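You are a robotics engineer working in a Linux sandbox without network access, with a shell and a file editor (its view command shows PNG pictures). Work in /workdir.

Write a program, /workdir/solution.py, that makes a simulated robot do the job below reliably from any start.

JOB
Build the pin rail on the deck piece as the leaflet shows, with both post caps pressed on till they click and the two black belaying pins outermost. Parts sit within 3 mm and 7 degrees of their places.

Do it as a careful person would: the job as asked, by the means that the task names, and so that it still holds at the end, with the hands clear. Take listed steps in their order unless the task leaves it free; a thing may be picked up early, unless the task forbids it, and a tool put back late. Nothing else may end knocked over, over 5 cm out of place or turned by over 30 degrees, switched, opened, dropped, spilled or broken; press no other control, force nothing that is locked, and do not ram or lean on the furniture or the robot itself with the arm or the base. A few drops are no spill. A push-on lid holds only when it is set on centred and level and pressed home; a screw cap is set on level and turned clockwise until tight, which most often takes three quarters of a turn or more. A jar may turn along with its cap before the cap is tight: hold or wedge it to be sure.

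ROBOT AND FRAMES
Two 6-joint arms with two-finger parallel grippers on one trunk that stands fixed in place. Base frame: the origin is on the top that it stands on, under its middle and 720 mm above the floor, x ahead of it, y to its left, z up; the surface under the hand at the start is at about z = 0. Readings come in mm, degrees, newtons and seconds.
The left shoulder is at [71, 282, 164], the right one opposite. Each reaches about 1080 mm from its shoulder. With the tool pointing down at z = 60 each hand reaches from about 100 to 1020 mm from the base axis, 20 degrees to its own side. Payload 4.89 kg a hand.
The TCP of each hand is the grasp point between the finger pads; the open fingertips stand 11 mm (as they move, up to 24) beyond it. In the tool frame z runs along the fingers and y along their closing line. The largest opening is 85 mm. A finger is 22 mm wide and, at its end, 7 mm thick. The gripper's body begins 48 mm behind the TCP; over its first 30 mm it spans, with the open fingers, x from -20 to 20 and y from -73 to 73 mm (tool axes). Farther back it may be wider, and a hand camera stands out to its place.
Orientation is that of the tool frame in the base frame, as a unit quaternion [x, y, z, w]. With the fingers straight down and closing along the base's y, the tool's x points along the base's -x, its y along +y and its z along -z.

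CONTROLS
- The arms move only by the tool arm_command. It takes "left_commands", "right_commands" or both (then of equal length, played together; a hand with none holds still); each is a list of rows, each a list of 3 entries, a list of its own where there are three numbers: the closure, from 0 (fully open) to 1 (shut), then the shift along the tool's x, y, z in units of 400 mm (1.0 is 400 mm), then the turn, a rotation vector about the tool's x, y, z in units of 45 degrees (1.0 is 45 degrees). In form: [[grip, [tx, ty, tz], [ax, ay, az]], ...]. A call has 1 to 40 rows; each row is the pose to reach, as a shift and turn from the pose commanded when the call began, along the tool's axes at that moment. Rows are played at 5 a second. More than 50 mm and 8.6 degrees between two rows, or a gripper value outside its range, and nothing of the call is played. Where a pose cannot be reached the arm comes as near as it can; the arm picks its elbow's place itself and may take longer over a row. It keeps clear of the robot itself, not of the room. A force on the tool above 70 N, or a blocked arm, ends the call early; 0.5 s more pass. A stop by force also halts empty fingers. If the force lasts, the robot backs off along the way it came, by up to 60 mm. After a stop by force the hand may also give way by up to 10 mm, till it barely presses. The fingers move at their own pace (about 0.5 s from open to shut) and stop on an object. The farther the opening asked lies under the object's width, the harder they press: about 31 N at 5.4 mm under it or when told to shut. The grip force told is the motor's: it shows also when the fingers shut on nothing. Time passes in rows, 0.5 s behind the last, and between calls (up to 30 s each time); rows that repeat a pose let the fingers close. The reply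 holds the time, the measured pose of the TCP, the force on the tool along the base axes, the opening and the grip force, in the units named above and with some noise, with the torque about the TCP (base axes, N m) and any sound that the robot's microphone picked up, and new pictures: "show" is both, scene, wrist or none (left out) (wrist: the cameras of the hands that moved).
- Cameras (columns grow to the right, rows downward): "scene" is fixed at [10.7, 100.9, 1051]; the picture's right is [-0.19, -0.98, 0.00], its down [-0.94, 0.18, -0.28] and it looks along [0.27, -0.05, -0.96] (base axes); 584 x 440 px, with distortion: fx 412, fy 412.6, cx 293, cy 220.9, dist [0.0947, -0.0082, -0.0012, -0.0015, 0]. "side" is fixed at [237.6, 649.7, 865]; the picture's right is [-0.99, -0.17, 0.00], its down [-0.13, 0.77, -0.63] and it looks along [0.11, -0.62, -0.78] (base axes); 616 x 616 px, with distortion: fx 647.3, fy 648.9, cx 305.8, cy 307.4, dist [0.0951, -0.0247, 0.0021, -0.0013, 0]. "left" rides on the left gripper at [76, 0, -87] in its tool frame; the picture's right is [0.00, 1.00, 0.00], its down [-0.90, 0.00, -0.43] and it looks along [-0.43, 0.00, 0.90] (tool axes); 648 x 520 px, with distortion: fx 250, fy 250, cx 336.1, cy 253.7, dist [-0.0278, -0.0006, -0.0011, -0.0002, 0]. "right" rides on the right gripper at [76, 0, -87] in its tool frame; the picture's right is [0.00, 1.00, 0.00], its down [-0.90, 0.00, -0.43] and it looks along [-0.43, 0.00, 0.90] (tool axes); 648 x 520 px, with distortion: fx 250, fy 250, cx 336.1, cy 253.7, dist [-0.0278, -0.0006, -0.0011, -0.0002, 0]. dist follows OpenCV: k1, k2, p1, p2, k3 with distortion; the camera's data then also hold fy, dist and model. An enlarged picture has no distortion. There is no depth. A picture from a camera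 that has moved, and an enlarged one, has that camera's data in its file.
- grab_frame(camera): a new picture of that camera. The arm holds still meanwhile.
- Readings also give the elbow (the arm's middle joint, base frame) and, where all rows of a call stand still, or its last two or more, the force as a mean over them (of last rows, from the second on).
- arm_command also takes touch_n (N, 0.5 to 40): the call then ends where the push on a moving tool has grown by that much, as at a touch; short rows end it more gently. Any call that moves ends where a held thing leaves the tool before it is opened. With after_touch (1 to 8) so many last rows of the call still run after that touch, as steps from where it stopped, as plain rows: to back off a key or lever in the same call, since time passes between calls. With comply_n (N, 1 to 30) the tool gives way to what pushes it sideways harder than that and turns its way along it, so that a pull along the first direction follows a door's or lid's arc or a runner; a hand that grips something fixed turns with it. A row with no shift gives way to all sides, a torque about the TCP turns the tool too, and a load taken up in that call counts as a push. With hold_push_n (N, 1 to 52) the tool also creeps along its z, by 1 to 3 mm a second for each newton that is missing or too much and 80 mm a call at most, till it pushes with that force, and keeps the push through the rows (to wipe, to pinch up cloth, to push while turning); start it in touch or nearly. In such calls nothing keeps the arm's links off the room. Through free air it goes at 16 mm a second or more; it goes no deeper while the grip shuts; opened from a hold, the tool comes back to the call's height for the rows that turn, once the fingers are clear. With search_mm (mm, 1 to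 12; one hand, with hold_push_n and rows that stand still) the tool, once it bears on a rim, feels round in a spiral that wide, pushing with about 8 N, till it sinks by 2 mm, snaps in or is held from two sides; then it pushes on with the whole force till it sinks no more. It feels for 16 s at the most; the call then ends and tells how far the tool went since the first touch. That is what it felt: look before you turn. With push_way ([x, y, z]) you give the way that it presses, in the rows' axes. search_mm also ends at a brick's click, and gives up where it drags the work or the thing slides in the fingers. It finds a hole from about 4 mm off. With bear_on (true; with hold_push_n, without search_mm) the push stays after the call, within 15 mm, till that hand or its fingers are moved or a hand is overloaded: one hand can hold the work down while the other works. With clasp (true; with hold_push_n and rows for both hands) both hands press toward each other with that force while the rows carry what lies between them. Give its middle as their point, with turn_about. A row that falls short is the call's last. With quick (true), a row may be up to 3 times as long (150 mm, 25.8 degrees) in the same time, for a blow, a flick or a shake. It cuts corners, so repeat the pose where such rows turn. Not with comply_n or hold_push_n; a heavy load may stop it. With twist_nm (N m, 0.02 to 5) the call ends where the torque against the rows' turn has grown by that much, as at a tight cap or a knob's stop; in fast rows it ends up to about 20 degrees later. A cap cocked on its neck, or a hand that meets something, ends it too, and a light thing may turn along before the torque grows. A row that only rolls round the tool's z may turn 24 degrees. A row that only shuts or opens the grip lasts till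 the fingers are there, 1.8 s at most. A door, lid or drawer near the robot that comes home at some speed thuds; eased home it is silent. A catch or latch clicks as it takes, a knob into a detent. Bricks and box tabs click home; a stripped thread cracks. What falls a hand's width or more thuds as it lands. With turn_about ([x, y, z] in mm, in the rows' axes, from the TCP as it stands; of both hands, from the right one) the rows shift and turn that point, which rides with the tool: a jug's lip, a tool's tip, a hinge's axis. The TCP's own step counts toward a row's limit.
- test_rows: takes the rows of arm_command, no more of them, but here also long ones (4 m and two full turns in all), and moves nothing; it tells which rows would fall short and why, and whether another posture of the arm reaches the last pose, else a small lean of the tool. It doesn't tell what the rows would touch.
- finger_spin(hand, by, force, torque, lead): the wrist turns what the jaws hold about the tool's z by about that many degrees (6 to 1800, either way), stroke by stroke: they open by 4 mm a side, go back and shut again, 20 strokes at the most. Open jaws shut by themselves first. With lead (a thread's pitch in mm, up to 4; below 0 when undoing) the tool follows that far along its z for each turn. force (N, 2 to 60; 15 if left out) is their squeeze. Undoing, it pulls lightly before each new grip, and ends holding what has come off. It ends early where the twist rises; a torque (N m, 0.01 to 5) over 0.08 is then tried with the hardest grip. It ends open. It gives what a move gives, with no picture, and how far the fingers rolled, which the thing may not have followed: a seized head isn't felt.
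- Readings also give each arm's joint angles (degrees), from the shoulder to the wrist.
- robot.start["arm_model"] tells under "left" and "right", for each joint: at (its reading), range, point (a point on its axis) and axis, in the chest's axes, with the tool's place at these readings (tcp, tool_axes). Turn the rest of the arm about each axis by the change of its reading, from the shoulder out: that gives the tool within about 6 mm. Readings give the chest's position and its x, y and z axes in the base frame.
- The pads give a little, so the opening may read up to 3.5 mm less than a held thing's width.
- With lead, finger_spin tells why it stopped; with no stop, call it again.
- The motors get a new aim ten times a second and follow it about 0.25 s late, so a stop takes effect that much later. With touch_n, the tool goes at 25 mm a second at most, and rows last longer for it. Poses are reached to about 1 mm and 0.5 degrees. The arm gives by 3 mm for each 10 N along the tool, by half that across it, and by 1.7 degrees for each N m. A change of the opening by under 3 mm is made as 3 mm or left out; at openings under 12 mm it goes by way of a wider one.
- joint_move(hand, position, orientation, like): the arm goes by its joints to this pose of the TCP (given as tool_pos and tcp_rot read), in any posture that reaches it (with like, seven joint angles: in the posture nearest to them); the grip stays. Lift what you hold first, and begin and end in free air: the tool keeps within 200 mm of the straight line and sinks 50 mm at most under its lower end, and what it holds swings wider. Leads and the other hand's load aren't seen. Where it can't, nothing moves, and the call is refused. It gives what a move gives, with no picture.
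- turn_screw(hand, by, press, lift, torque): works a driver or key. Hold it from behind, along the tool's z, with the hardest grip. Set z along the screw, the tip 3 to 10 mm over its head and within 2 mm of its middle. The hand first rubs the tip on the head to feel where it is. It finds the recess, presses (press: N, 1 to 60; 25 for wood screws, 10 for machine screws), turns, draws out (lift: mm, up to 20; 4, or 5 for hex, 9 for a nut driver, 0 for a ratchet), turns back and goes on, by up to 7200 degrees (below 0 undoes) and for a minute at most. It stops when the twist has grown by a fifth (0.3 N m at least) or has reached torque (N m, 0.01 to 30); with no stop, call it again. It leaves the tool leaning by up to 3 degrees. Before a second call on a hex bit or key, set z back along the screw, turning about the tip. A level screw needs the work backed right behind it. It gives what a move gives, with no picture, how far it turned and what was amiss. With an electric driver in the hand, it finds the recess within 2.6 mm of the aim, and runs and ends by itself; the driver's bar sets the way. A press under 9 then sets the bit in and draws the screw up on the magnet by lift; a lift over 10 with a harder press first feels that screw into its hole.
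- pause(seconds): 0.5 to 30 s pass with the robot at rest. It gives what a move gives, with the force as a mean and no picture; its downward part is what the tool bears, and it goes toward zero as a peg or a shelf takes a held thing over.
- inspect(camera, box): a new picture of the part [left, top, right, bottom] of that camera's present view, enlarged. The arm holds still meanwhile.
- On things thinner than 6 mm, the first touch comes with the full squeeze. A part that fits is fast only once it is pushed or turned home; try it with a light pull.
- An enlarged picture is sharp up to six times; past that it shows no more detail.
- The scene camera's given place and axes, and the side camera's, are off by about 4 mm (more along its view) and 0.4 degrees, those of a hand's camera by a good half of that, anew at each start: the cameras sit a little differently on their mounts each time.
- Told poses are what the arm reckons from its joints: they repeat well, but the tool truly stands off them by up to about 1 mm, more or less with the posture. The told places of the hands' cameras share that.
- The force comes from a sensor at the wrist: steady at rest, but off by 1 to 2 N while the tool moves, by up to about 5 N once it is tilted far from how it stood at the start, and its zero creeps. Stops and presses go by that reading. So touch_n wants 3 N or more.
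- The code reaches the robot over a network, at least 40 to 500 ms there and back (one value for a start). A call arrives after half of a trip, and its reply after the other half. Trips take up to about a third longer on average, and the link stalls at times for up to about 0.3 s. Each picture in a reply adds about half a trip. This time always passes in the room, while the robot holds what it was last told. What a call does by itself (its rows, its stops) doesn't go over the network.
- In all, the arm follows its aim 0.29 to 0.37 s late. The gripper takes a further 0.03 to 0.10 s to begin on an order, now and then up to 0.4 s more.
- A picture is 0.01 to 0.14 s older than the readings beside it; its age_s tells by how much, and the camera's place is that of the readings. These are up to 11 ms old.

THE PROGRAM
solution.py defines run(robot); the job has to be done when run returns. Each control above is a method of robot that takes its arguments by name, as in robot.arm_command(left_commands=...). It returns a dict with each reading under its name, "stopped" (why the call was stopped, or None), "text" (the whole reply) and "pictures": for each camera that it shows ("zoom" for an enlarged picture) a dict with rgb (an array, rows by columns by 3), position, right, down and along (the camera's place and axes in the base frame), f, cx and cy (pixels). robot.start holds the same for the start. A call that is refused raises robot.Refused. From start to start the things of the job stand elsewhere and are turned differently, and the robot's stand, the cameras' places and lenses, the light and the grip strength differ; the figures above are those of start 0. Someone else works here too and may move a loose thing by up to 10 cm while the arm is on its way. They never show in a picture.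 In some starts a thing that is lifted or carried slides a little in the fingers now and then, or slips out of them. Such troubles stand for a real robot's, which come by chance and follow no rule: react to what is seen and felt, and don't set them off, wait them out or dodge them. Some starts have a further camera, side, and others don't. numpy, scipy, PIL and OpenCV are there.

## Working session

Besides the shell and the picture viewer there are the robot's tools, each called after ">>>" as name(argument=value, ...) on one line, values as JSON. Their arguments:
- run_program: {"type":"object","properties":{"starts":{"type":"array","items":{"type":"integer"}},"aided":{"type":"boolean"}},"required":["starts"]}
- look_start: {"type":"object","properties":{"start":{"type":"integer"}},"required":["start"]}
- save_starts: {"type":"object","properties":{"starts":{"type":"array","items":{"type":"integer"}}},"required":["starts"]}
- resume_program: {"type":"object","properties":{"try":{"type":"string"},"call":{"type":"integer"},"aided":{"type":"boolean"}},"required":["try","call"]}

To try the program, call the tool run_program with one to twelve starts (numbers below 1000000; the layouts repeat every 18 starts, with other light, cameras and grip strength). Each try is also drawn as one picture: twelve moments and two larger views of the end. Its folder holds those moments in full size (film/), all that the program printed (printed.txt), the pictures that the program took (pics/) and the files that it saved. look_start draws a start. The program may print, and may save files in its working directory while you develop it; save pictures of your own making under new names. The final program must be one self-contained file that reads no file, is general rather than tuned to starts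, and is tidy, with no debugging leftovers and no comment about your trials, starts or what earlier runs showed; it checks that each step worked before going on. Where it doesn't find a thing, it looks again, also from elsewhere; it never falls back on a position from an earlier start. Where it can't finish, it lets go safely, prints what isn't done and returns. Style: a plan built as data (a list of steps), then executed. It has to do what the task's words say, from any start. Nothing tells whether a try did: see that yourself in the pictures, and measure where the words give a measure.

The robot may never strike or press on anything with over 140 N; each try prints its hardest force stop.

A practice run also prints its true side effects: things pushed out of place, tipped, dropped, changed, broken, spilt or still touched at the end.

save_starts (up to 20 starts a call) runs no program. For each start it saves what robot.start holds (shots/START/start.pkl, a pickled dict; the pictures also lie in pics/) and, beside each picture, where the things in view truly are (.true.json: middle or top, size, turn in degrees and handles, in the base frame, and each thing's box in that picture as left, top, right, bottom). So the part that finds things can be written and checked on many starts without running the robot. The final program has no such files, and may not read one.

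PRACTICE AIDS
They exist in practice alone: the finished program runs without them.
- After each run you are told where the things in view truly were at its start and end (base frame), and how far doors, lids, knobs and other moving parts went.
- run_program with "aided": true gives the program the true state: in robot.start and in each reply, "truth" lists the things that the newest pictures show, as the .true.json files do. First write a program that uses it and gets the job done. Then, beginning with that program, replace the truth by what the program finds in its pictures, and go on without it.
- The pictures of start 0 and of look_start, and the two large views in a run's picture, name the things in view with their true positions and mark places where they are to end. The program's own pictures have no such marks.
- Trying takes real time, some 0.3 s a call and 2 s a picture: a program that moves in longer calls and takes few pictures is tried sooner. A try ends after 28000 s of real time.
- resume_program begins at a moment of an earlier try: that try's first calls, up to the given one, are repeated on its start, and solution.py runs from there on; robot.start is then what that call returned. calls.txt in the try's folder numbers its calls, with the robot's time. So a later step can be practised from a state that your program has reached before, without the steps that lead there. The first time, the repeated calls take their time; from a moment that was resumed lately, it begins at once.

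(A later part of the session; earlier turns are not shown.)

View /workdir/tmp/m0.png

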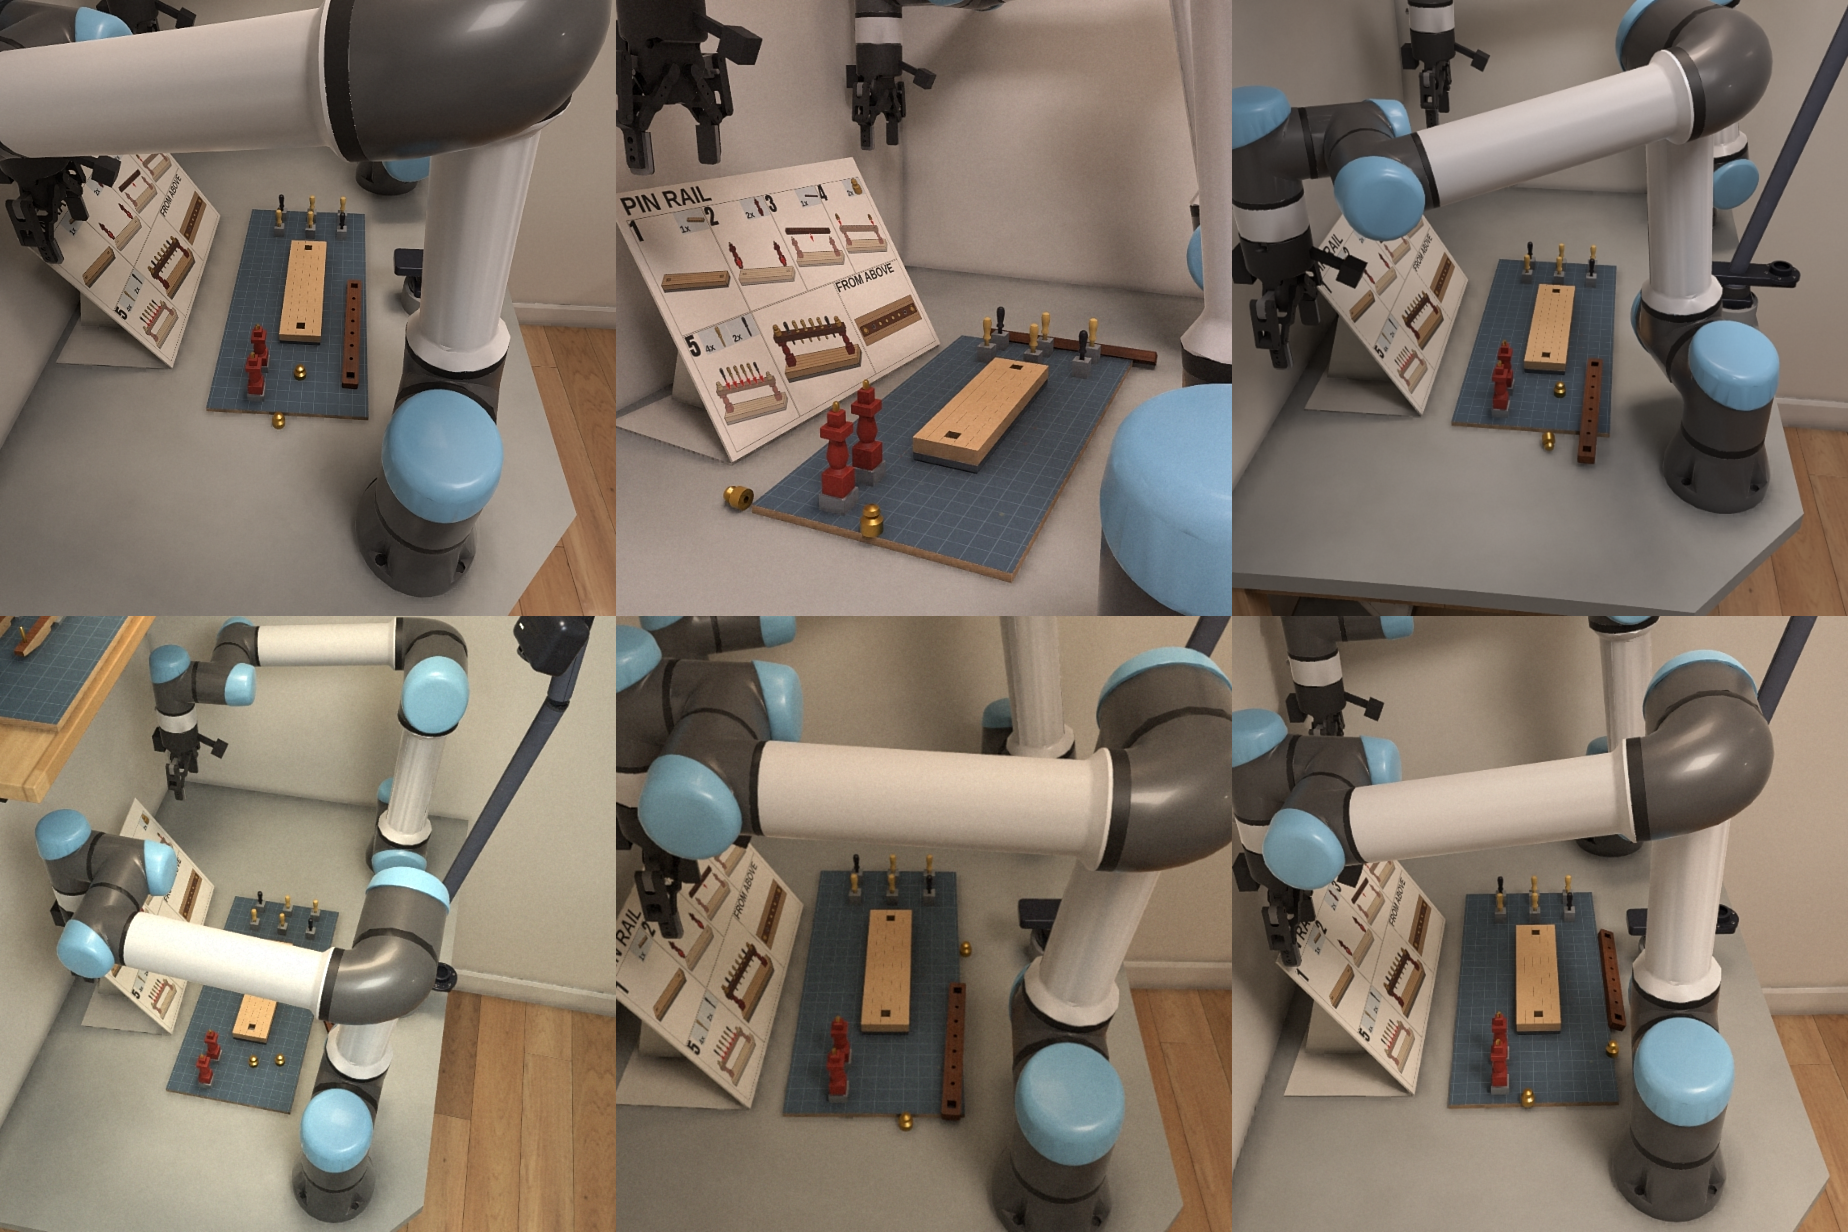

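```bash
cd /workdir; cat > base.py <<'EOF'
import numpy as np, pickle, cv2
from scipy.spatial.transform import Rotation as Rot
DOWN=np.diag([-1.,1,-1])
def rz(a): return Rot.from_euler('z',a,degrees=True).as_matrix()
def ry(a): return Rot.from_euler('y',a,degrees=True).as_matrix()
def rx(a): return Rot.from_euler('x',a,degrees=True).as_matrix()
def proj(p,X):
    X=np.asarray(X,float)-p['position']
    z=X@p['along']; x=X@p['right']/z; y=X@p['down']/z
    d=p.get('dist')
    if d is not None:
        r=x*x+y*y; k=1+d[0]*r+d[1]*r*r+d[4]*r**3
        x,y=x*k+2*d[2]*x*y+d[3]*(r+2*x*x), y*k+d[2]*(r+2*y*y)+2*d[3]*x*y
    return np.stack([p['f']*x+p['cx'],p.get('fy',p['f'])*y+p['cy']],-1)
class B:
    def __init__(s,robot):
        s.r=robot; s.last=dict(robot.start); s.n=0
        s.cmd={h:s.pose(h) for h in('left','right')}
        s.g={h:0. for h in('left','right')}
    def pose(s,h): return np.array(s.last[h+'_tool_pos'],float),Rot.from_quat(s.last[h+'_tcp_rot']).as_matrix()
    def move(s,h,p=None,R=None,g=None,step=40,hold=0,v=False,**kw):
        p0,R0=s.cmd[h]
        p=p0 if p is None else np.array(p,float); R=R0 if R is None else R
        if g is not None: s.g[h]=g
        t=R0.T@(p-p0); a=Rot.from_matrix(R0.T@R).as_rotvec(degrees=True)
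        n=max(1,int(np.ceil(np.linalg.norm(t)/step)),int(np.ceil(np.linalg.norm(a)/8)))
        rows=[[s.g[h],list(t*min(1,k/n)/400),list(a*min(1,k/n)/45)] for k in range(1,n+1+hold)]
        r=s.r.arm_command(**{h+'_commands':rows},**kw)
        s.last.update(r)
        s.cmd[h]=(p,R)
        if r['stopped'] or kw.get('hold_push_n') or kw.get('comply_n'): s.cmd[h]=s.pose(h)
        pm,Rm=s.pose(h)
        print(h,'to',np.round(p,1),'err',np.round(pm-p,2),np.round(Rot.from_matrix(Rm@R.T).as_rotvec(degrees=True),2),'F',r[h+'_force'],'gap',r[h+'_finger_gap'],r[h+'_grip_force'],'J',r[h+'_joint angles'],'t',r['clock'],r['stopped'])
        if v or r['stopped']: print(r['text'])
        return r
    def save(s,name,p,r=None):
        p=dict(p); p['read']={k:v for k,v in s.last.items() if k not in('pictures','arm_model')}
        if r is not None: p['truth']=r.get('truth')
        pickle.dump(p,open(f'{s.n:03d}_{name}.pkl','wb')); cv2.imwrite(f'{s.n:03d}_{name}.png',p['rgb'][...,::-1]); s.n+=1
    def grab(s,c,name=''):
        r=s.r.grab_frame(camera=c); p=r['pictures'][c]; s.save(c+name,p,r); return p
    def zoom(s,c,p,X,half,name=''):
        u,v=proj(p,X); H,W=p['rgb'].shape[:2]
        r=s.r.inspect(camera=c,box=[int(max(0,u-half)),int(max(0,v-half)),int(min(W,u+half)),int(min(H,v+half))])
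        z=r['pictures']['zoom']; s.save('z'+c+name,z,r); return r
EOF
cat > ex1.py <<'EOF'
def run(robot):
    b=B(robot)
    print(robot.start['truth'])
    p=robot.start['pictures']['side']
    r=b.zoom('side',p,[390,205,60],70,'posts'); print(r['text'],r.keys(),{k:(v if k!='rgb' else v.shape) for k,v in r['pictures']['zoom'].items()})
    b.zoom('side',p,[605,-24,133],160,'leaf')
    b.zoom('side',p,[330,-200,40],65,'pins')
    b.zoom('side',p,[485,255,10],50,'cap')
    b.move('left',[450,250,330],DOWN,v=True)
    b.move('right',[450,-400,330],DOWN,v=True)
    b.move('left',[350,0,250],DOWN)
    p=b.grab('left')
    b.move('left',[340,0,200],ry(25.5)@DOWN)
    p=b.grab('left')
    r=b.zoom('left',p,[330,0,35],140,'deck'); print(r['text'],{k:(v if k!='rgb' else v.shape) for k,v in r['pictures']['zoom'].items()})
    b.zoom('left',p,[330,100,35],45,'hole')
    b.zoom('left',p,[390,200,60],60,'posts')
    b.move('left',[390,175,140],DOWN)
    p=b.grab('left')
    b.zoom('left',p,[390,175,80],70,'posts')
    b.move('left',[300,330,140],DOWN)
    b.move('right',[306,-268,150],DOWN)
    p=b.grab('right')
    b.zoom('right',p,[306,-268,20],120,'rail')
    b.zoom('right',p,[206,-268,20],45,'rail')
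    b.zoom('right',p,[395,-175,40],45,'pin')
EOF
cat base.py ex1.py > solution.py
```

```text
(no output)
```

>>> run_program(starts=[6], aided=true)

```text
start 6: the program ran to its end; ended at 26 s after 22 calls; force stops 0; side effects: none; picture: runs/003_start6/film.png
truly, at the start (base frame, mm): bitt post middle [390.0, 175.0, 60.0], turned -90.0 degrees; bitt post middle [390.0, 230.0, 60.0], turned -90.0 degrees; pin rail middle [306.0, -268.0, 13.0], turned 180.0 degrees; iron belaying pin middle [395.0, -230.0, 40.0], turned -90.0 degrees; wooden belaying pin middle [395.0, -175.0, 40.0], turned -90.0 degrees; wooden belaying pin middle [330.0, -175.0, 40.0], turned -90.0 degrees; wooden belaying pin middle [330.0, -230.0, 40.0], turned -90.0 degrees; wooden belaying pin middle [265.0, -230.0, 40.0], turned -90.0 degrees; iron belaying pin middle [265.0, -175.0, 40.0], turned -90.0 degrees; post cap middle [485.0, 255.0, 10.0], turned -97.0 degrees; post cap middle [344.0, 253.0, 21.0], turned -45.0 degrees; pin rail leaflet middle [605.0, -24.0, 133.0], turned -97.0 degrees; deck piece middle [330.0, 0.0, 22.0], turned -90.0 degrees; pin rail board middle [340.0, 0.0, 16.0], turned -90.0 degrees
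truly, at the end (base frame, mm): bitt post middle [390.0, 175.0, 60.0], turned -90.0 degrees; bitt post middle [390.0, 230.0, 60.0], turned -90.0 degrees; pin rail middle [306.0, -268.0, 13.0], turned 180.0 degrees; iron belaying pin middle [395.0, -230.0, 40.0], turned -90.0 degrees; wooden belaying pin middle [395.0, -175.0, 40.0], turned -90.0 degrees; wooden belaying pin middle [330.0, -175.0, 40.0], turned -90.0 degrees; wooden belaying pin middle [330.0, -230.0, 40.0], turned -90.0 degrees; wooden belaying pin middle [265.0, -230.0, 40.0], turned -90.0 degrees; iron belaying pin middle [265.0, -175.0, 40.0], turned -90.0 degrees; post cap middle [485.0, 255.0, 10.0], turned -97.0 degrees; post cap middle [344.0, 253.0, 21.0], turned -45.0 degrees; deck piece middle [330.0, 0.0, 22.0], turned -90.0 degrees; pin rail board middle [340.0, 0.0, 16.0], turned -90.0 degrees; pin rail leaflet middle [605.0, -24.0, 133.0], turned -97.0 degrees
5.2]
left_elbow: [-30.0, 420.8, 578.9]
right_tool_pos: [677.9, -417.1, 272.3]
right_tcp_rot: [-0.001, 1.0, 0.001, 0.001]
right_force: [0.4, 0.3, -0.1]
right_torque: [-0.05, 0.04, 0.0]
right_finger_gap: 85.2
right_grip_force: 0.1
right_joint angles: [-12.3, 15.7, 0.0, 82.9, 98.7, 89.9, -12.3]
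right_elbow: [173.9, -438.0, 573.1]
left joints allow a turn about the tool's z of: [180.0, -170.0]
chest position: [-0.0, 0.1, 163.9]
chest axes: [[1.0, 0.0001, 0.0], [-0.0001, 1.0, 0.0], [0.0, 0.0, 1.0]]
right to [ 450. -400.  330.] err [ 0.6 -0.4  0.3] [ 0.11 -0.11  0.  ] F [0.2, 0.1, -0.4] gap 85.2 0.0 J [-17.2, -17.1, 0.0, 106.8, 89.8, 89.9, -17.3] t 7.4 None
clock: 7.4
left_tool_pos: [450.0, 249.7, 329.7]
left_tcp_rot: [-0.001, 1.0, -0.001, 0.0]
left_force: [0.2, 0.2, 0.2]
left_torque: [-0.03, 0.04, 0.0]
left_finger_gap: 85.2
left_grip_force: 0.0
left_joint angles: [5.2, -12.0, 0.0, 103.2, 91.2, 89.9, 5.3]
left_elbow: [-29.1, 420.9, 580.1]
right_tool_pos: [450.6, -400.4, 330.3]
right_tcp_rot: [0.0, 1.0, 0.001, 0.001]
right_force: [0.2, 0.1, -0.4]
right_torque: [-0.01, 0.01, 0.0]
right_finger_gap: 85.2
right_grip_force: 0.0
right_joint angles: [-17.2, -17.1, 0.0, 106.8, 89.8, 89.9, -17.3]
right_elbow: [-56.9, -376.1, 570.1]
right joints allow a turn about the tool's z of: [190.0, -150.0]
chest position: [-0.0, 0.1, 163.9]
chest axes: [[1.0, 0.0, 0.0], [0.0, 1.0, 0.0], [0.0, 0.0, 1.0]]
left to [350.   0. 250.] err [-0.4 -0.3 -0.8] [0.23 0.   0.11] F [-0.5, -0.1, 0.5] gap 85.2 0.0 J [40.3, 1.8, 0.0, 102.6, 104.3, 90.2, 40.4] t 10.0 None
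left to [340.   0. 200.] err [-0.2 -0.4  0.3] [ 0.   -0.07  0.  ] F [-2.7, -0.4, 1.2] gap 85.2 0.0 J [34.0, 12.0, 0.0, 96.5, 86.9, 76.1, 31.3] t 12.5 None
1.82 times; it has an f, cx and cy of its own {'position': array([ 3.089e+02, -2.000e-01,  3.104e+02]), 'right': array([ 6.e-04,  1.e+00, -4.e-04]), 'down': array([ 1.0e+00, -6.0e-04,  1.3e-03]), 'along': array([ 1.3e-03, -4.0e-04, -1.0e+00]), 'f': 454.9, 'cx': 324.0, 'cy': 224.5, 'age_s': 0.044, 'rgb': (520, 648, 3)}
left to [390. 175. 140.] err [0.3 0.6 0. ] [-0.23  0.    0.  ] F [-0.3, -0.2, 0.2] gap 85.2 0.0 J [17.3, -6.3, 0.0, 127.8, 121.5, 89.8, 17.3] t 17.2 None
left to [300. 330. 140.] err [-0.4  0.   0.1] [-0.34 -0.34  0.  ] F [-0.4, -0.2, 0.5] gap 85.2 0.1 J [-11.3, -37.1, 0.0, 145.1, 108.2, 89.7, -11.4] t 20.7 None
right to [ 306. -268.  150.] err [ 0.1 -0.3  0.5] [-0.11 -0.23  0.  ] F [0.2, 0.6, 0.3] gap 85.2 0.1 J [4.1, -29.6, 0.0, 140.7, 111.3, 90.1, 4.1] t 23.1 None
```

```bash
cd /workdir; ls runs/003_start6 runs/003_start6/*/; head -c 4500 runs/003_start6/printed.txt; cat runs/003_start6/calls.txt | cut -c1-200
cat > mont.py <<'EOF'
import sys
from PIL import Image
out=sys.argv[1]; cols=int(sys.argv[2]); fs=sys.argv[3:]
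ims=[Image.open(f) for f in fs]
w=max(i.width for i in ims);h=max(i.height for i in ims)
W=Image.new('RGB',(w*cols,h*((len(ims)+cols-1)//cols)))
for k,i in enumerate(ims): W.paste(i,(w*(k%cols),h*(k//cols)))
if W.width>1950: W=W.resize((1950,W.height*1950//W.width),Image.LANCZOS)
W.save(out)
EOF
```

```text
runs/003_start6:
000_zsideposts.pkl
000_zsideposts.png
001_zsideleaf.pkl
001_zsideleaf.png
002_zsidepins.pkl
002_zsidepins.png
003_zsidecap.pkl
003_zsidecap.png
004_left.pkl
004_left.png
005_left.pkl
005_left.png
006_zleftdeck.pkl
006_zleftdeck.png
007_zlefthole.pkl
007_zlefthole.png
008_zleftposts.pkl
008_zleftposts.png
009_left.pkl
009_left.png
010_zleftposts.pkl
010_zleftposts.png
011_right.pkl
011_right.png
012_zrightrail.pkl
012_zrightrail.png
013_zrightrail.pkl
013_zrightrail.png
014_zrightpin.pkl
014_zrightpin.png
calls.txt
film
film.png
pics
printed.txt
solution.py

runs/003_start6/film/:
00_0s.png
01_0s.png
02_7s.png
03_7s.png
04_13s.png
05_13s.png
06_18s.png
07_18s.png
08_23s.png
09_23s.png
10_26s.png
11_26s.png

runs/003_start6/pics/:
000_left.json
000_left.png
000_right.json
000_right.png
000_scene.json
000_scene.png
000_side.json
000_side.png
001_zoom.json
001_zoom.png
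002_zoom.json
002_zoom.png
003_zoom.json
003_zoom.png
004_zoom.json
004_zoom.png
009_left.json
009_left.png
012_left.json
012_left.png
013_zoom.json
013_zoom.png
014_zoom.json
014_zoom.png
015_zoom.json
015_zoom.png
017_left.json
017_left.png
019_zoom.json
019_zoom.png
023_right.json
023_right.png
024_zoom.json
024_zoom.png
025_zoom.json
025_zoom.png
026_zoom.json
026_zoom.png
[{'name': 'bitt post', 'centre': [390.0, 175.0, 60.0], 'size': [22.0, 22.0, 102.0], 'yaw': -90.0, 'tilt': 0, 'foot_top_z': [9.0, 111.0]}, {'name': 'bitt post', 'centre': [390.0, 230.0, 60.0], 'size': [22.0, 22.0, 102.0], 'yaw': -90.0, 'tilt': 0, 'foot_top_z': [9.0, 111.0]}, {'name': 'pin rail', 'centre': [306.0, -268.0, 13.0], 'size': [240.0, 26.0, 14.0], 'yaw': 180.0, 'tilt': 31, 'foot_top_z': [0.0, 25.0]}, {'name': 'iron belaying pin', 'centre': [395.0, -230.0, 40.0], 'size': [12.0, 12.0, 61.0], 'yaw': -90.0, 'tilt': 0, 'foot_top_z': [9.0, 70.0]}, {'name': 'wooden belaying pin', 'centre': [395.0, -175.0, 40.0], 'size': [12.0, 12.0, 61.0], 'yaw': -90.0, 'tilt': 0, 'foot_top_z': [9.0, 70.0]}, {'name': 'wooden belaying pin', 'centre': [330.0, -175.0, 40.0], 'size': [12.0, 12.0, 61.0], 'yaw': -90.0, 'tilt': 0, 'foot_top_z': [9.0, 70.0]}, {'name': 'wooden belaying pin', 'centre': [330.0, -230.0, 40.0], 'size': [12.0, 12.0, 61.0], 'yaw': -90.0, 'tilt': 0, 'foot_top_z': [9.0, 70.0]}, {'name': 'wooden belaying pin', 'centre': [265.0, -230.0, 40.0], 'size': [12.0, 12.0, 61.0], 'yaw': -90.0, 'tilt': 0, 'foot_top_z': [9.0, 70.0]}, {'name': 'iron belaying pin', 'centre': [265.0, -175.0, 40.0], 'size': [12.0, 12.0, 61.0], 'yaw': -90.0, 'tilt': 0, 'foot_top_z': [9.0, 70.0]}, {'name': 'post cap', 'centre': [485.0, 255.0, 10.0], 'size': [20.0, 20.0, 24.0], 'yaw': -97.0, 'tilt': 90, 'foot_top_z': [-3.0, 22.0]}, {'name':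 'post cap', 'centre': [344.0, 253.0, 21.0], 'size': [20.0, 20.0, 24.0], 'yaw': -45.0, 'tilt': 0, 'foot_top_z': [9.0, 33.0]}, {'name': 'pin rail leaflet', 'centre': [605.0, -24.0, 133.0], 'size': [420.0, 193.0, 265.0], 'yaw': -97.0, 'tilt': 0, 'foot_top_z': [0.0, 265.0]}, {'name': 'deck piece', 'centre': [330.0, 0.0, 22.0], 'size': [250.0, 70.0, 26.0], 'yaw': -90.0, 'tilt': 0, 'foot_top_z': [9.0, 35.0]}, {'name': 'pin rail board', 'centre': [340.0, 0.0, 16.0], 'size': [520.0, 250.0, 31.0], 'yaw': -90.0, 'tilt': 0, 'foot_top_z': [0.0, 31.0]}]
4.42 times; it has an f, cx and cy of its own dict_keys(['stopped', 'text', '4.42 times; it has an f, cx and cy of its own', 'truth', 'pictures']) {'position': array([ 54.7, 786.3, 395.1]), 'right': array([-0.9087, -0.4175,  0.    ]), 'down': array([-0.1211,  0.2636, -0.957 ]), 'along': array([ 0.3995, -0.8696, -0.29  ]), 'f': 3501.1, 'cx': 606.0, 'cy': -289.8, 'age_s': 0.021, 'rgb': (616, 616, 3)}
left to [450. 250. 330.] err [-0.7  0.1 -0.6] [-0.23 -0.23  0.11] F [0.0, 0.2, -0.1] gap 85.2 0.0 J [5.1, -12.2, 0.0, 103.4, 91.4, 89.8, 5.2] t 4.3 None
clock: 4.3
left_tool_pos: [449.3, 250.1, 329.4]
left_tcp_rot: [-0.001, 1.0, -0.002, 0.002]
left_force: [0.0, 0.2, -0.1]
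left_torque: [-0.03, 0.0, -0.01]
left_finger_gap: 85.2
left_grip_force: 0.0
left_joint angles: [5.1, -12.2, 0.0, 103.4, 91.4, 89.8, 5.2]
left_elbow: [-30.0, 420.8, 578.9]
right_tool_pos: [677.9, -417.1, 272.3]
right_tcp_rot: [-0.001, 1.0, 0.001, 0.001]
right_force: [0.4, 0.3, -0.1]
right_torque: [-0.05, 0.04, 0.0]
right_finger_gap: 85.2
right_grip_force: 0.1
right_joint angles: [-12.3, 15.7, 0.0, 82.9, 98.7, 89.9, -12.3]
right_elbow: [173.9, -438.0, 573.1]
left joints allow a turn about the tool's z of: [180.0, -170.0]
chest position: [-0.0, 0.1, 163.9]
chest axes: [[1.0, 0.0001, 0.0], [-0.0001, 1.0, 0.0], [0.0, 0.0, 1.0]]
right to [ 450. -400.  330.] err [ 0.6 -0.4  0.3] [ 0.11 -0.11  0.  ] F [0.2, 0.1, -0.4] gap 85.2 0.0 J [-17.2, -17.1, 0.0, 106.8, 89.8, 89.9, -17.3] t 7.4 None
clock: 7.4
left_tool_pos: [450.0, 249.7, 329.7]
left_tcp_rot: [-0.001, 1.0, -0.001, 0.0]
left_force: [0.2, 0.2, 0.2]
left_torque: [-0.03, 0.04, 0.0]
left_finger_gap: 85.2
left_grip_force: 0.0
left_joint angles: [5.2, -12.0, 0.0, 103.2, 91.2, 89.9, 5.3]
left_elbow: [-29.1, 420.9, 580.1]
right_tool_pos: [450.6, -400.4, 330.3]
right_tcp_rot: [0.0, 1.0, 0.001, 0.001]
right_force: [0.2, 0.1, -0.4]
right_torque: [-0.01, 0.01, 0.0]
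right_finger_gap: 85.2
right_grip_force: 0.0
right_joint angles: [-17.2, -17.1, 0.0, 106.8, 89.8, 89.9, -17.3]
right_elbow: [-56.9, -376.1, 570.1]
right joints allow a turn about the tool's z of: [190.0, -150.0]
chest position: [-0.0, 0.1, 163.9]
chest axes: [[1.0, 0.0, 0.0], [0.0, 1.0, 0.0], [0.0, 0.0, 1.0]]
left to [350.   0. 250.] err [-0.4 -0.3 -0.8] [0.23 0.   0.11] F [-0.5, -0.1, 0.5] gap 85.2 0.0 J [40.3, 1.8, 0.0, 102.6, 104.3, 90.2, 40.4] t 10.0 None
left to [340.   0. 200.] err [-0.2 -0.4  0.3] [ 0.   -0.07  0.  ] F [-2.7, -0.4, 1.2] gap 85.2 0.0 J [34.0, 12.0, 0.0, 96.5, 86.9, 76.1, 31.3] t 12.5 None
1.82 time1 0.3 s inspect
2 0.9 s inspect
3 1.6 s inspect
4 2.3 s inspect
5 4.3 s arm_command
6 7.4 s arm_command
7 10.0 s arm_command
8 10.4 s grab_frame
9 12.5 s arm_command
10 12.9 s grab_frame
11 13.6 s inspect
12 14.3 s inspect
13 15.0 s inspect
14 17.2 s arm_command
15 17.8 s grab_frame
16 18.4 s inspect
17 20.7 s arm_command
18 23.1 s arm_command
19 23.5 s grab_frame
20 24.2 s inspect
21 24.8 s inspect
22 25.5 s inspect
```

```bash
cd /workdir; R=runs/003_start6; python3 mont.py tmp/m0.png 2 $R/00[0-3]*.png; python3 mont.py tmp/m1.png 3 $R/00[5-9]*.png $R/010*.png;  python3 mont.py tmp/m2.png 2 $R/01[1-4]*.png
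```

```text
(no output)
```

View /workdir/tmp/m0.png

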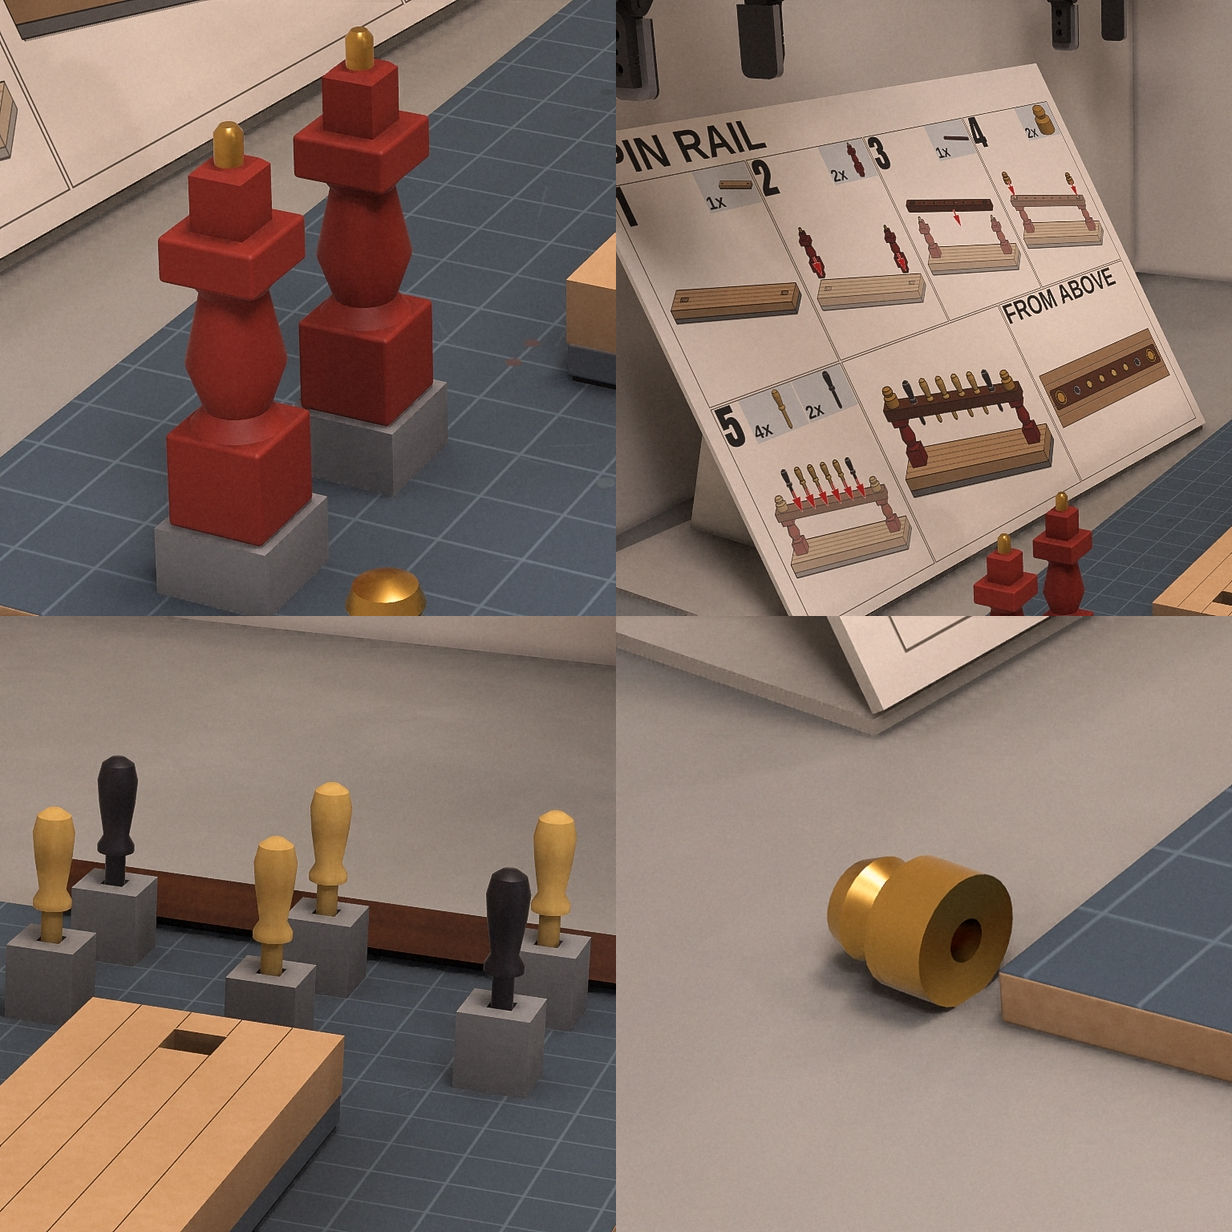

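View /workdir/tmp/m1.png

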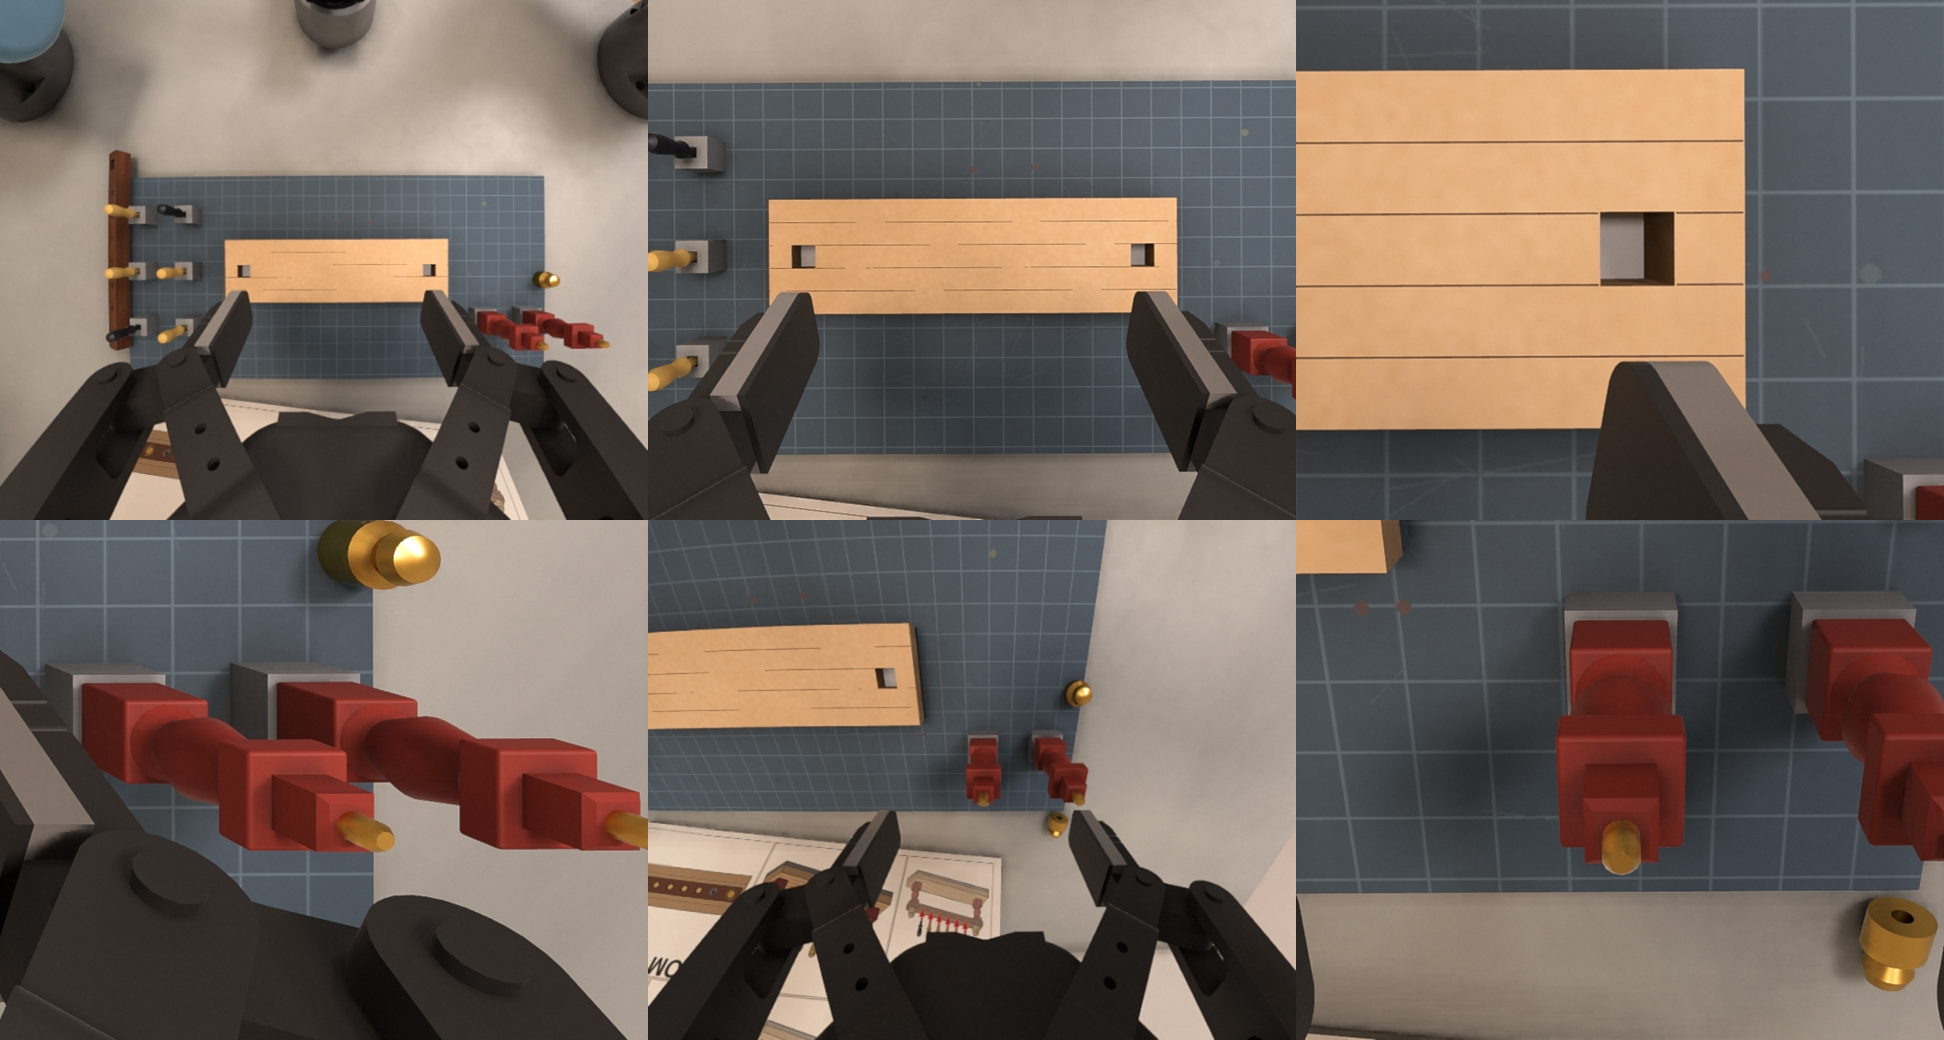

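View /workdir/tmp/m2.png

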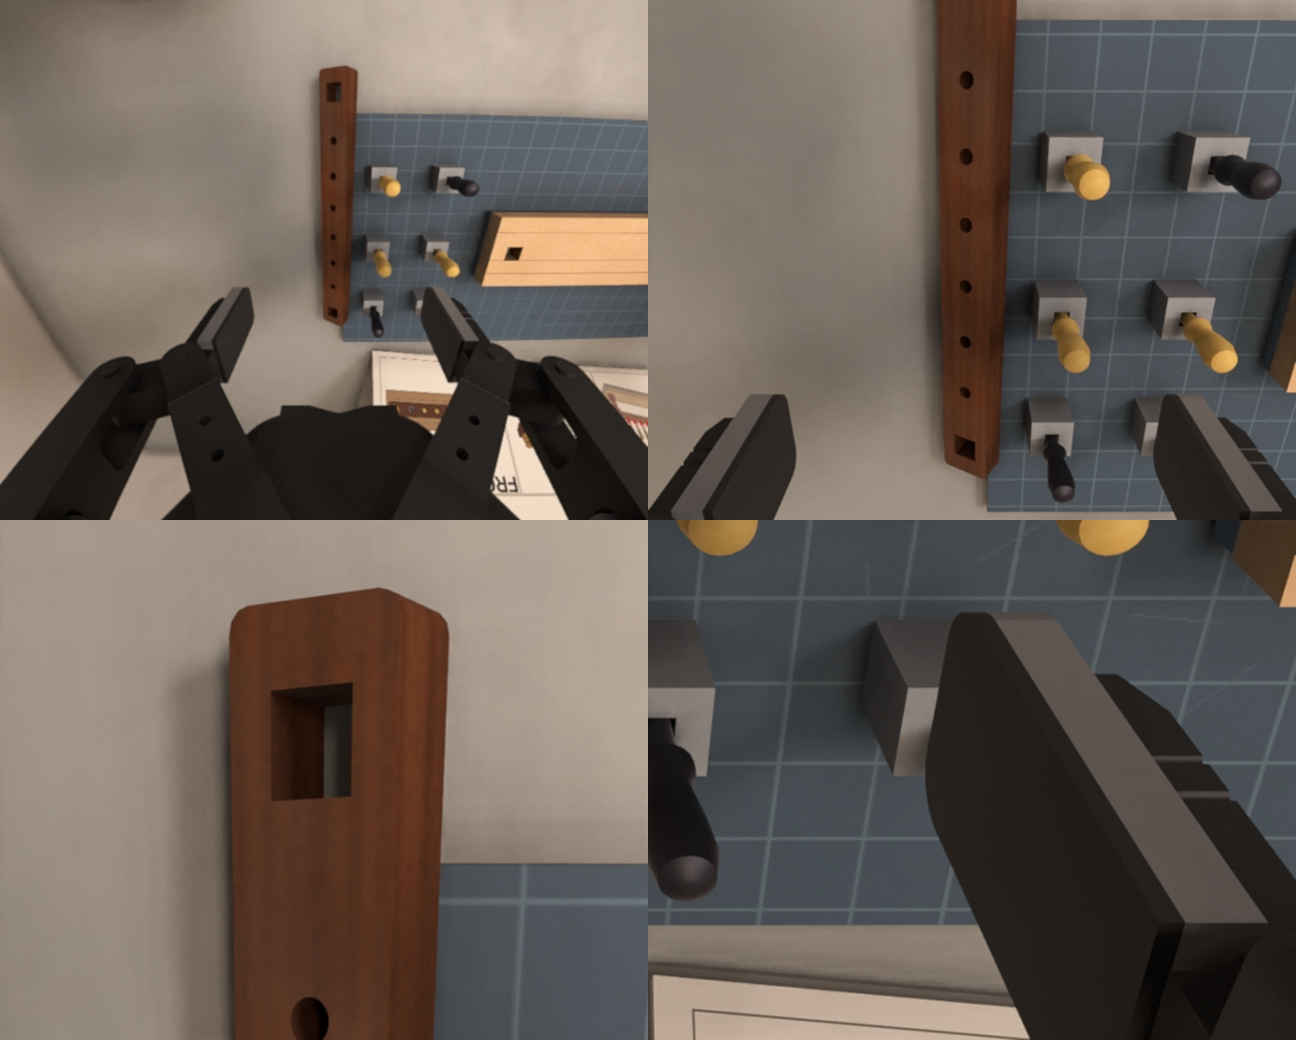

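```bash
cd /workdir; cat > tmp/meas.py <<'EOF'
import sys; sys.path.insert(0,'/workdir')
from base import *
L=lambda n: pickle.load(open('runs/003_start6/'+n+'.pkl','rb'))
def ray(p,u,v): return p['along']+p['right']*(u-p['cx'])/p['f']+p['down']*(v-p['cy'])/p['f']
def onz(p,u,v,z):
    d=ray(p,u,v); return p['position']+d*(z-p['position'][2])/d[2]
# rectified side views on vertical planes
def rect(p,c,zs,w,s=10):
    d=np.array(c)-p['position']; d[2]=0; d/=np.linalg.norm(d); e=np.array([d[1],-d[0],0])
    a,z=np.meshgrid(np.arange(-w,w,1/s),np.arange(zs[1],zs[0],-1/s))
    X=np.array([c[0],c[1],0])+a[...,None]*e+z[...,None]*np.array([0,0,1.])
    uv=proj(p,X).astype(np.float32)
    im=cv2.remap(p['rgb'],uv[...,0],uv[...,1],cv2.INTER_CUBIC)[...,::-1].copy()
    for k in range(zs[0],zs[1],5):
        y=int((zs[1]-k)*s); cv2.line(im,(0,y),(30,y),(255,255,255)); cv2.putText(im,str(k),(32,y+4),0,.4,(255,255,255))
    return im
a=rect(L('000_zsideposts'),[390,230,0],(0,120),22)
b=rect(L('002_zsidepins'),[265,-175,0],(0,120),22)
cv2.imwrite('tmp/m0.png',np.hstack([a,b]))
p=L('007_zlefthole')
for uv in [(304,212),(378,212),(379,285),(305,285),(448,69),(449,428)]: print(onz(p,*uv,35))
p=L('006_zleftdeck')
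for uv in [(121,199),(528,197),(144,246),(167,268),(483,244),(506,267)]: print(onz(p,*uv,35))
p=L('012_zrightrail')
for uv in [(318,79),(318,157),(318,225),(318,287),(317,342),(317,393),(317,448)]: print(onz(p,*uv,19))
EOF
python3 tmp/meas.py
```

```text
[320.65622022  95.71181338  35.        ]
[320.66453967 109.98173033  35.        ]
[334.74540732 110.17345085  35.        ]
[334.73737923  95.90259343  35.        ]
[293.09551508 123.48020213  35.        ]
[362.34073547 123.67194474  35.        ]
[ 293.74478208 -123.21167042   35.        ]
[292.68759021 123.17119083  35.        ]
[ 322.21182813 -109.31534518   35.        ]
[335.54321936 -95.39996008  35.        ]
[321.12020012  95.93451064  35.        ]
[335.05295228 109.85437253  35.        ]
[ 234.50614697 -270.63147774   19.        ]
[ 262.59454611 -270.7583227    19.        ]
[ 290.02871549 -270.88221321   19.        ]
[ 317.86686077 -271.00792805   19.        ]
[ 345.19755404 -271.59369702   19.        ]
[ 373.11080971 -271.74231066   19.        ]
[ 406.43574099 -271.91973673   19.        ]
```

View /workdir/tmp/m0.png

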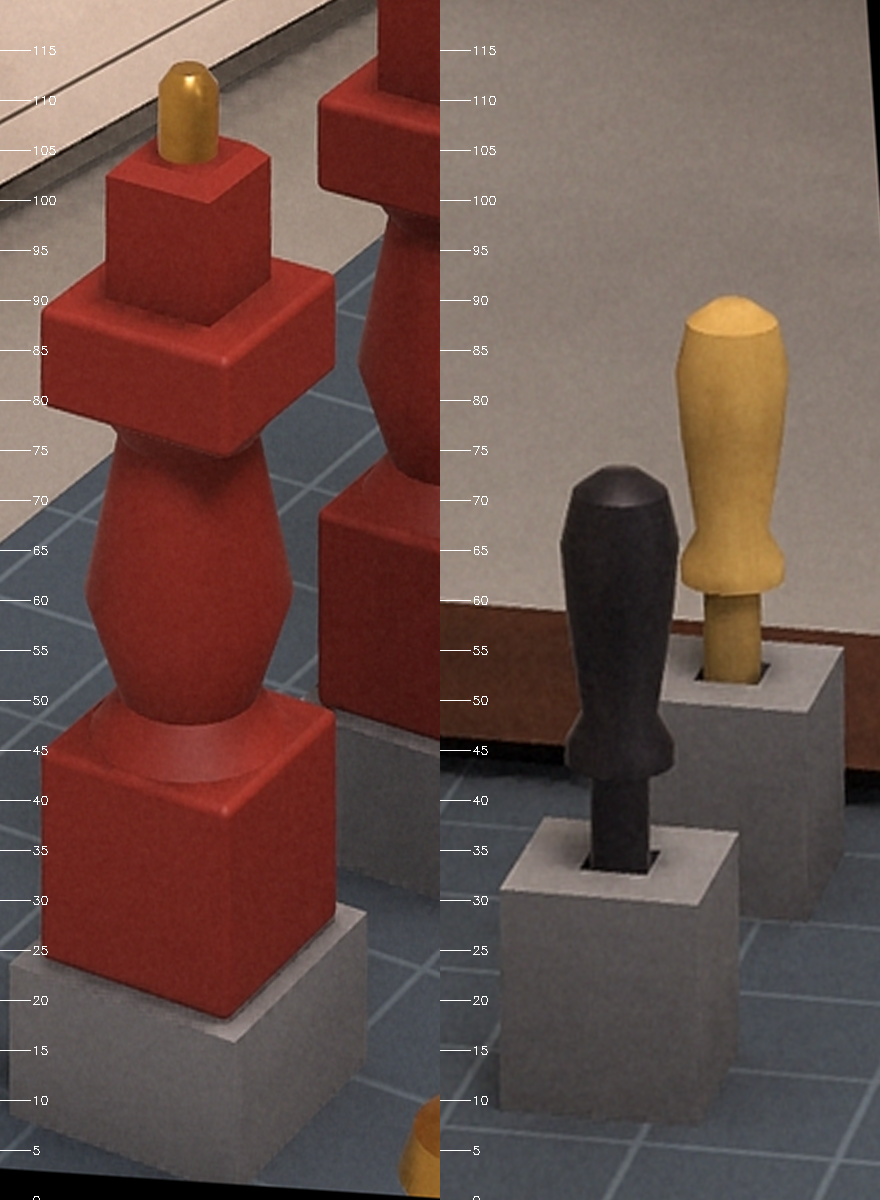

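```bash
cd /workdir; cat > ex2.py <<'EOF'
G=lambda mm: 1-mm/85
def run(robot):
    b=B(robot)
    T=robot.start['truth']
    get=lambda n:[np.array(t['centre']) for t in T if t['name']==n]
    b.move('left',[480,200,330],DOWN); b.move('right',[400,-300,330],DOWN)
    b.move('left',[390,175,160],DOWN)
    b.move('right',[350,-20,200],rx(60)@DOWN)
    b.move('left',[390,175,88],g=G(45))
    b.move('left',g=1,hold=2,v=True)
    p=b.grab('left'); b.zoom('left',p,[390,175,60],100,'held')
    b.move('left',[390,175,120],step=10)
    b.move('left',[330,104,230])
    p=b.grab('left'); b.zoom('left',p,[330,104,200],100,'held')
    p=b.grab('right'); b.zoom('right',p,[330,104,200],90,'post'); b.zoom('right',p,[330,104,165],45,'post')
    b.move('right',[380,-250,200],rx(30)@DOWN)
    for k,(y0,y1) in enumerate([(175,-104),(230,104)]):
        if k:
            b.move('left',[390,y0,190]); b.move('left',[390,y0,88]); b.move('left',g=1,hold=2); b.move('left',[390,y0,190],step=15)
        b.move('left',[330,y1,190]); b.move('left',[330,y1,119],hold=2)
        p=b.grab('left'); b.zoom('left',p,[330,y1,50],60,'over')
        b.move('left',[330,y1,99],step=3,touch_n=6,v=True)
        b.move('left',g=G(45),hold=2)
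        b.move('left',[330,y1,190])
    p=b.grab('right'); b.zoom('right',p,[330,-104,80],60,'postin')
    c=get('pin rail')[0]; R=rz(90)@DOWN
    b.move('left',[c[0],c[1],190],rz(-90)@DOWN)
    p=b.grab('left'); b.zoom('left',p,c,120,'rail')
    b.move('left',[c[0],c[1],35]); b.move('left',g=1,hold=2)
    b.move('left',[c[0],c[1],165],step=25); b.move('left',[330,0,165]); b.move('left',[330,0,153],hold=2)
    p=b.grab('left'); b.zoom('left',p,[330,104,135],60,'railover');b.zoom('left',p,[330,40,135],150,'railover')
    p=b.grab('right'); b.zoom('right',p,[330,-104,120],60,'railover')
    b.move('left',[330,0,124],step=3,touch_n=6,v=True)
    b.move('left',g=G(45),hold=2)
    b.move('left',[330,0,200])
    for c,y1 in zip(get('post cap'),(-104,104)):
        b.move('left',[c[0],c[1],200],DOWN if c[0]<400 else rz(-170)@DOWN)
        b.move('left',[c[0],c[1],90])
        p=b.grab('left'); b.zoom('left',p,c,45,'cap')
        b.move('left',[c[0],c[1],c[2]+14.5]); b.move('left',g=1,hold=2)
        b.move('left',[c[0],c[1],190],step=25); b.move('left',[330,y1,190],rz(-20)@DOWN); b.move('left',[330,y1,156],DOWN,hold=2)
        p=b.grab('left'); b.zoom('left',p,[330,y1,130],60,'capover')
        b.move('left',[330,y1,138],step=2,touch_n=5,v=True)
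        b.move('left',hold=10,hold_push_n=45,v=True)
        b.zoom('left',p,[330,y1,130],60,'capon')
        b.move('left',g=G(45),hold=2)
        b.move('left',[330,y1,200])
    b.move('left',[380,150,300],DOWN); b.move('left',[350,30,260],rx(-60)@DOWN)
    b.move('right',[380,-250,220],DOWN)
    for k,(c,y1) in enumerate(zip(get('iron belaying pin')[:1]+get('wooden belaying pin')[:1],(-70,-42))):
        b.move('right',[c[0],c[1],220],g=G(30)); b.move('right',[c[0],c[1],64]); b.move('right',g=1,hold=2)
        b.move('right',[c[0],c[1],100],step=10); b.move('right',[c[0],c[1],240]); b.move('right',[330,-100,240])
        p=b.grab('left'); b.zoom('left',p,[330,-100,210],50,'pin')
        if k==0: b.move('left',[380,250,250],rx(-30)@DOWN)
        b.move('right',[330,y1,220]);b.move('right',[330,y1,175],hold=2)
        p=b.grab('right'); b.zoom('right',p,[330,y1,140],70,'pinover')
        b.move('right',[330,y1,142],step=3,touch_n=5,v=True)
        b.move('right',g=G(20),hold=2)
        b.move('right',[330,y1,220])
    p=b.grab('left'); b.zoom('left',p,[330,0,100],100,'end')
EOF
cat base.py ex2.py > solution.py
```

```text
(no output)
```

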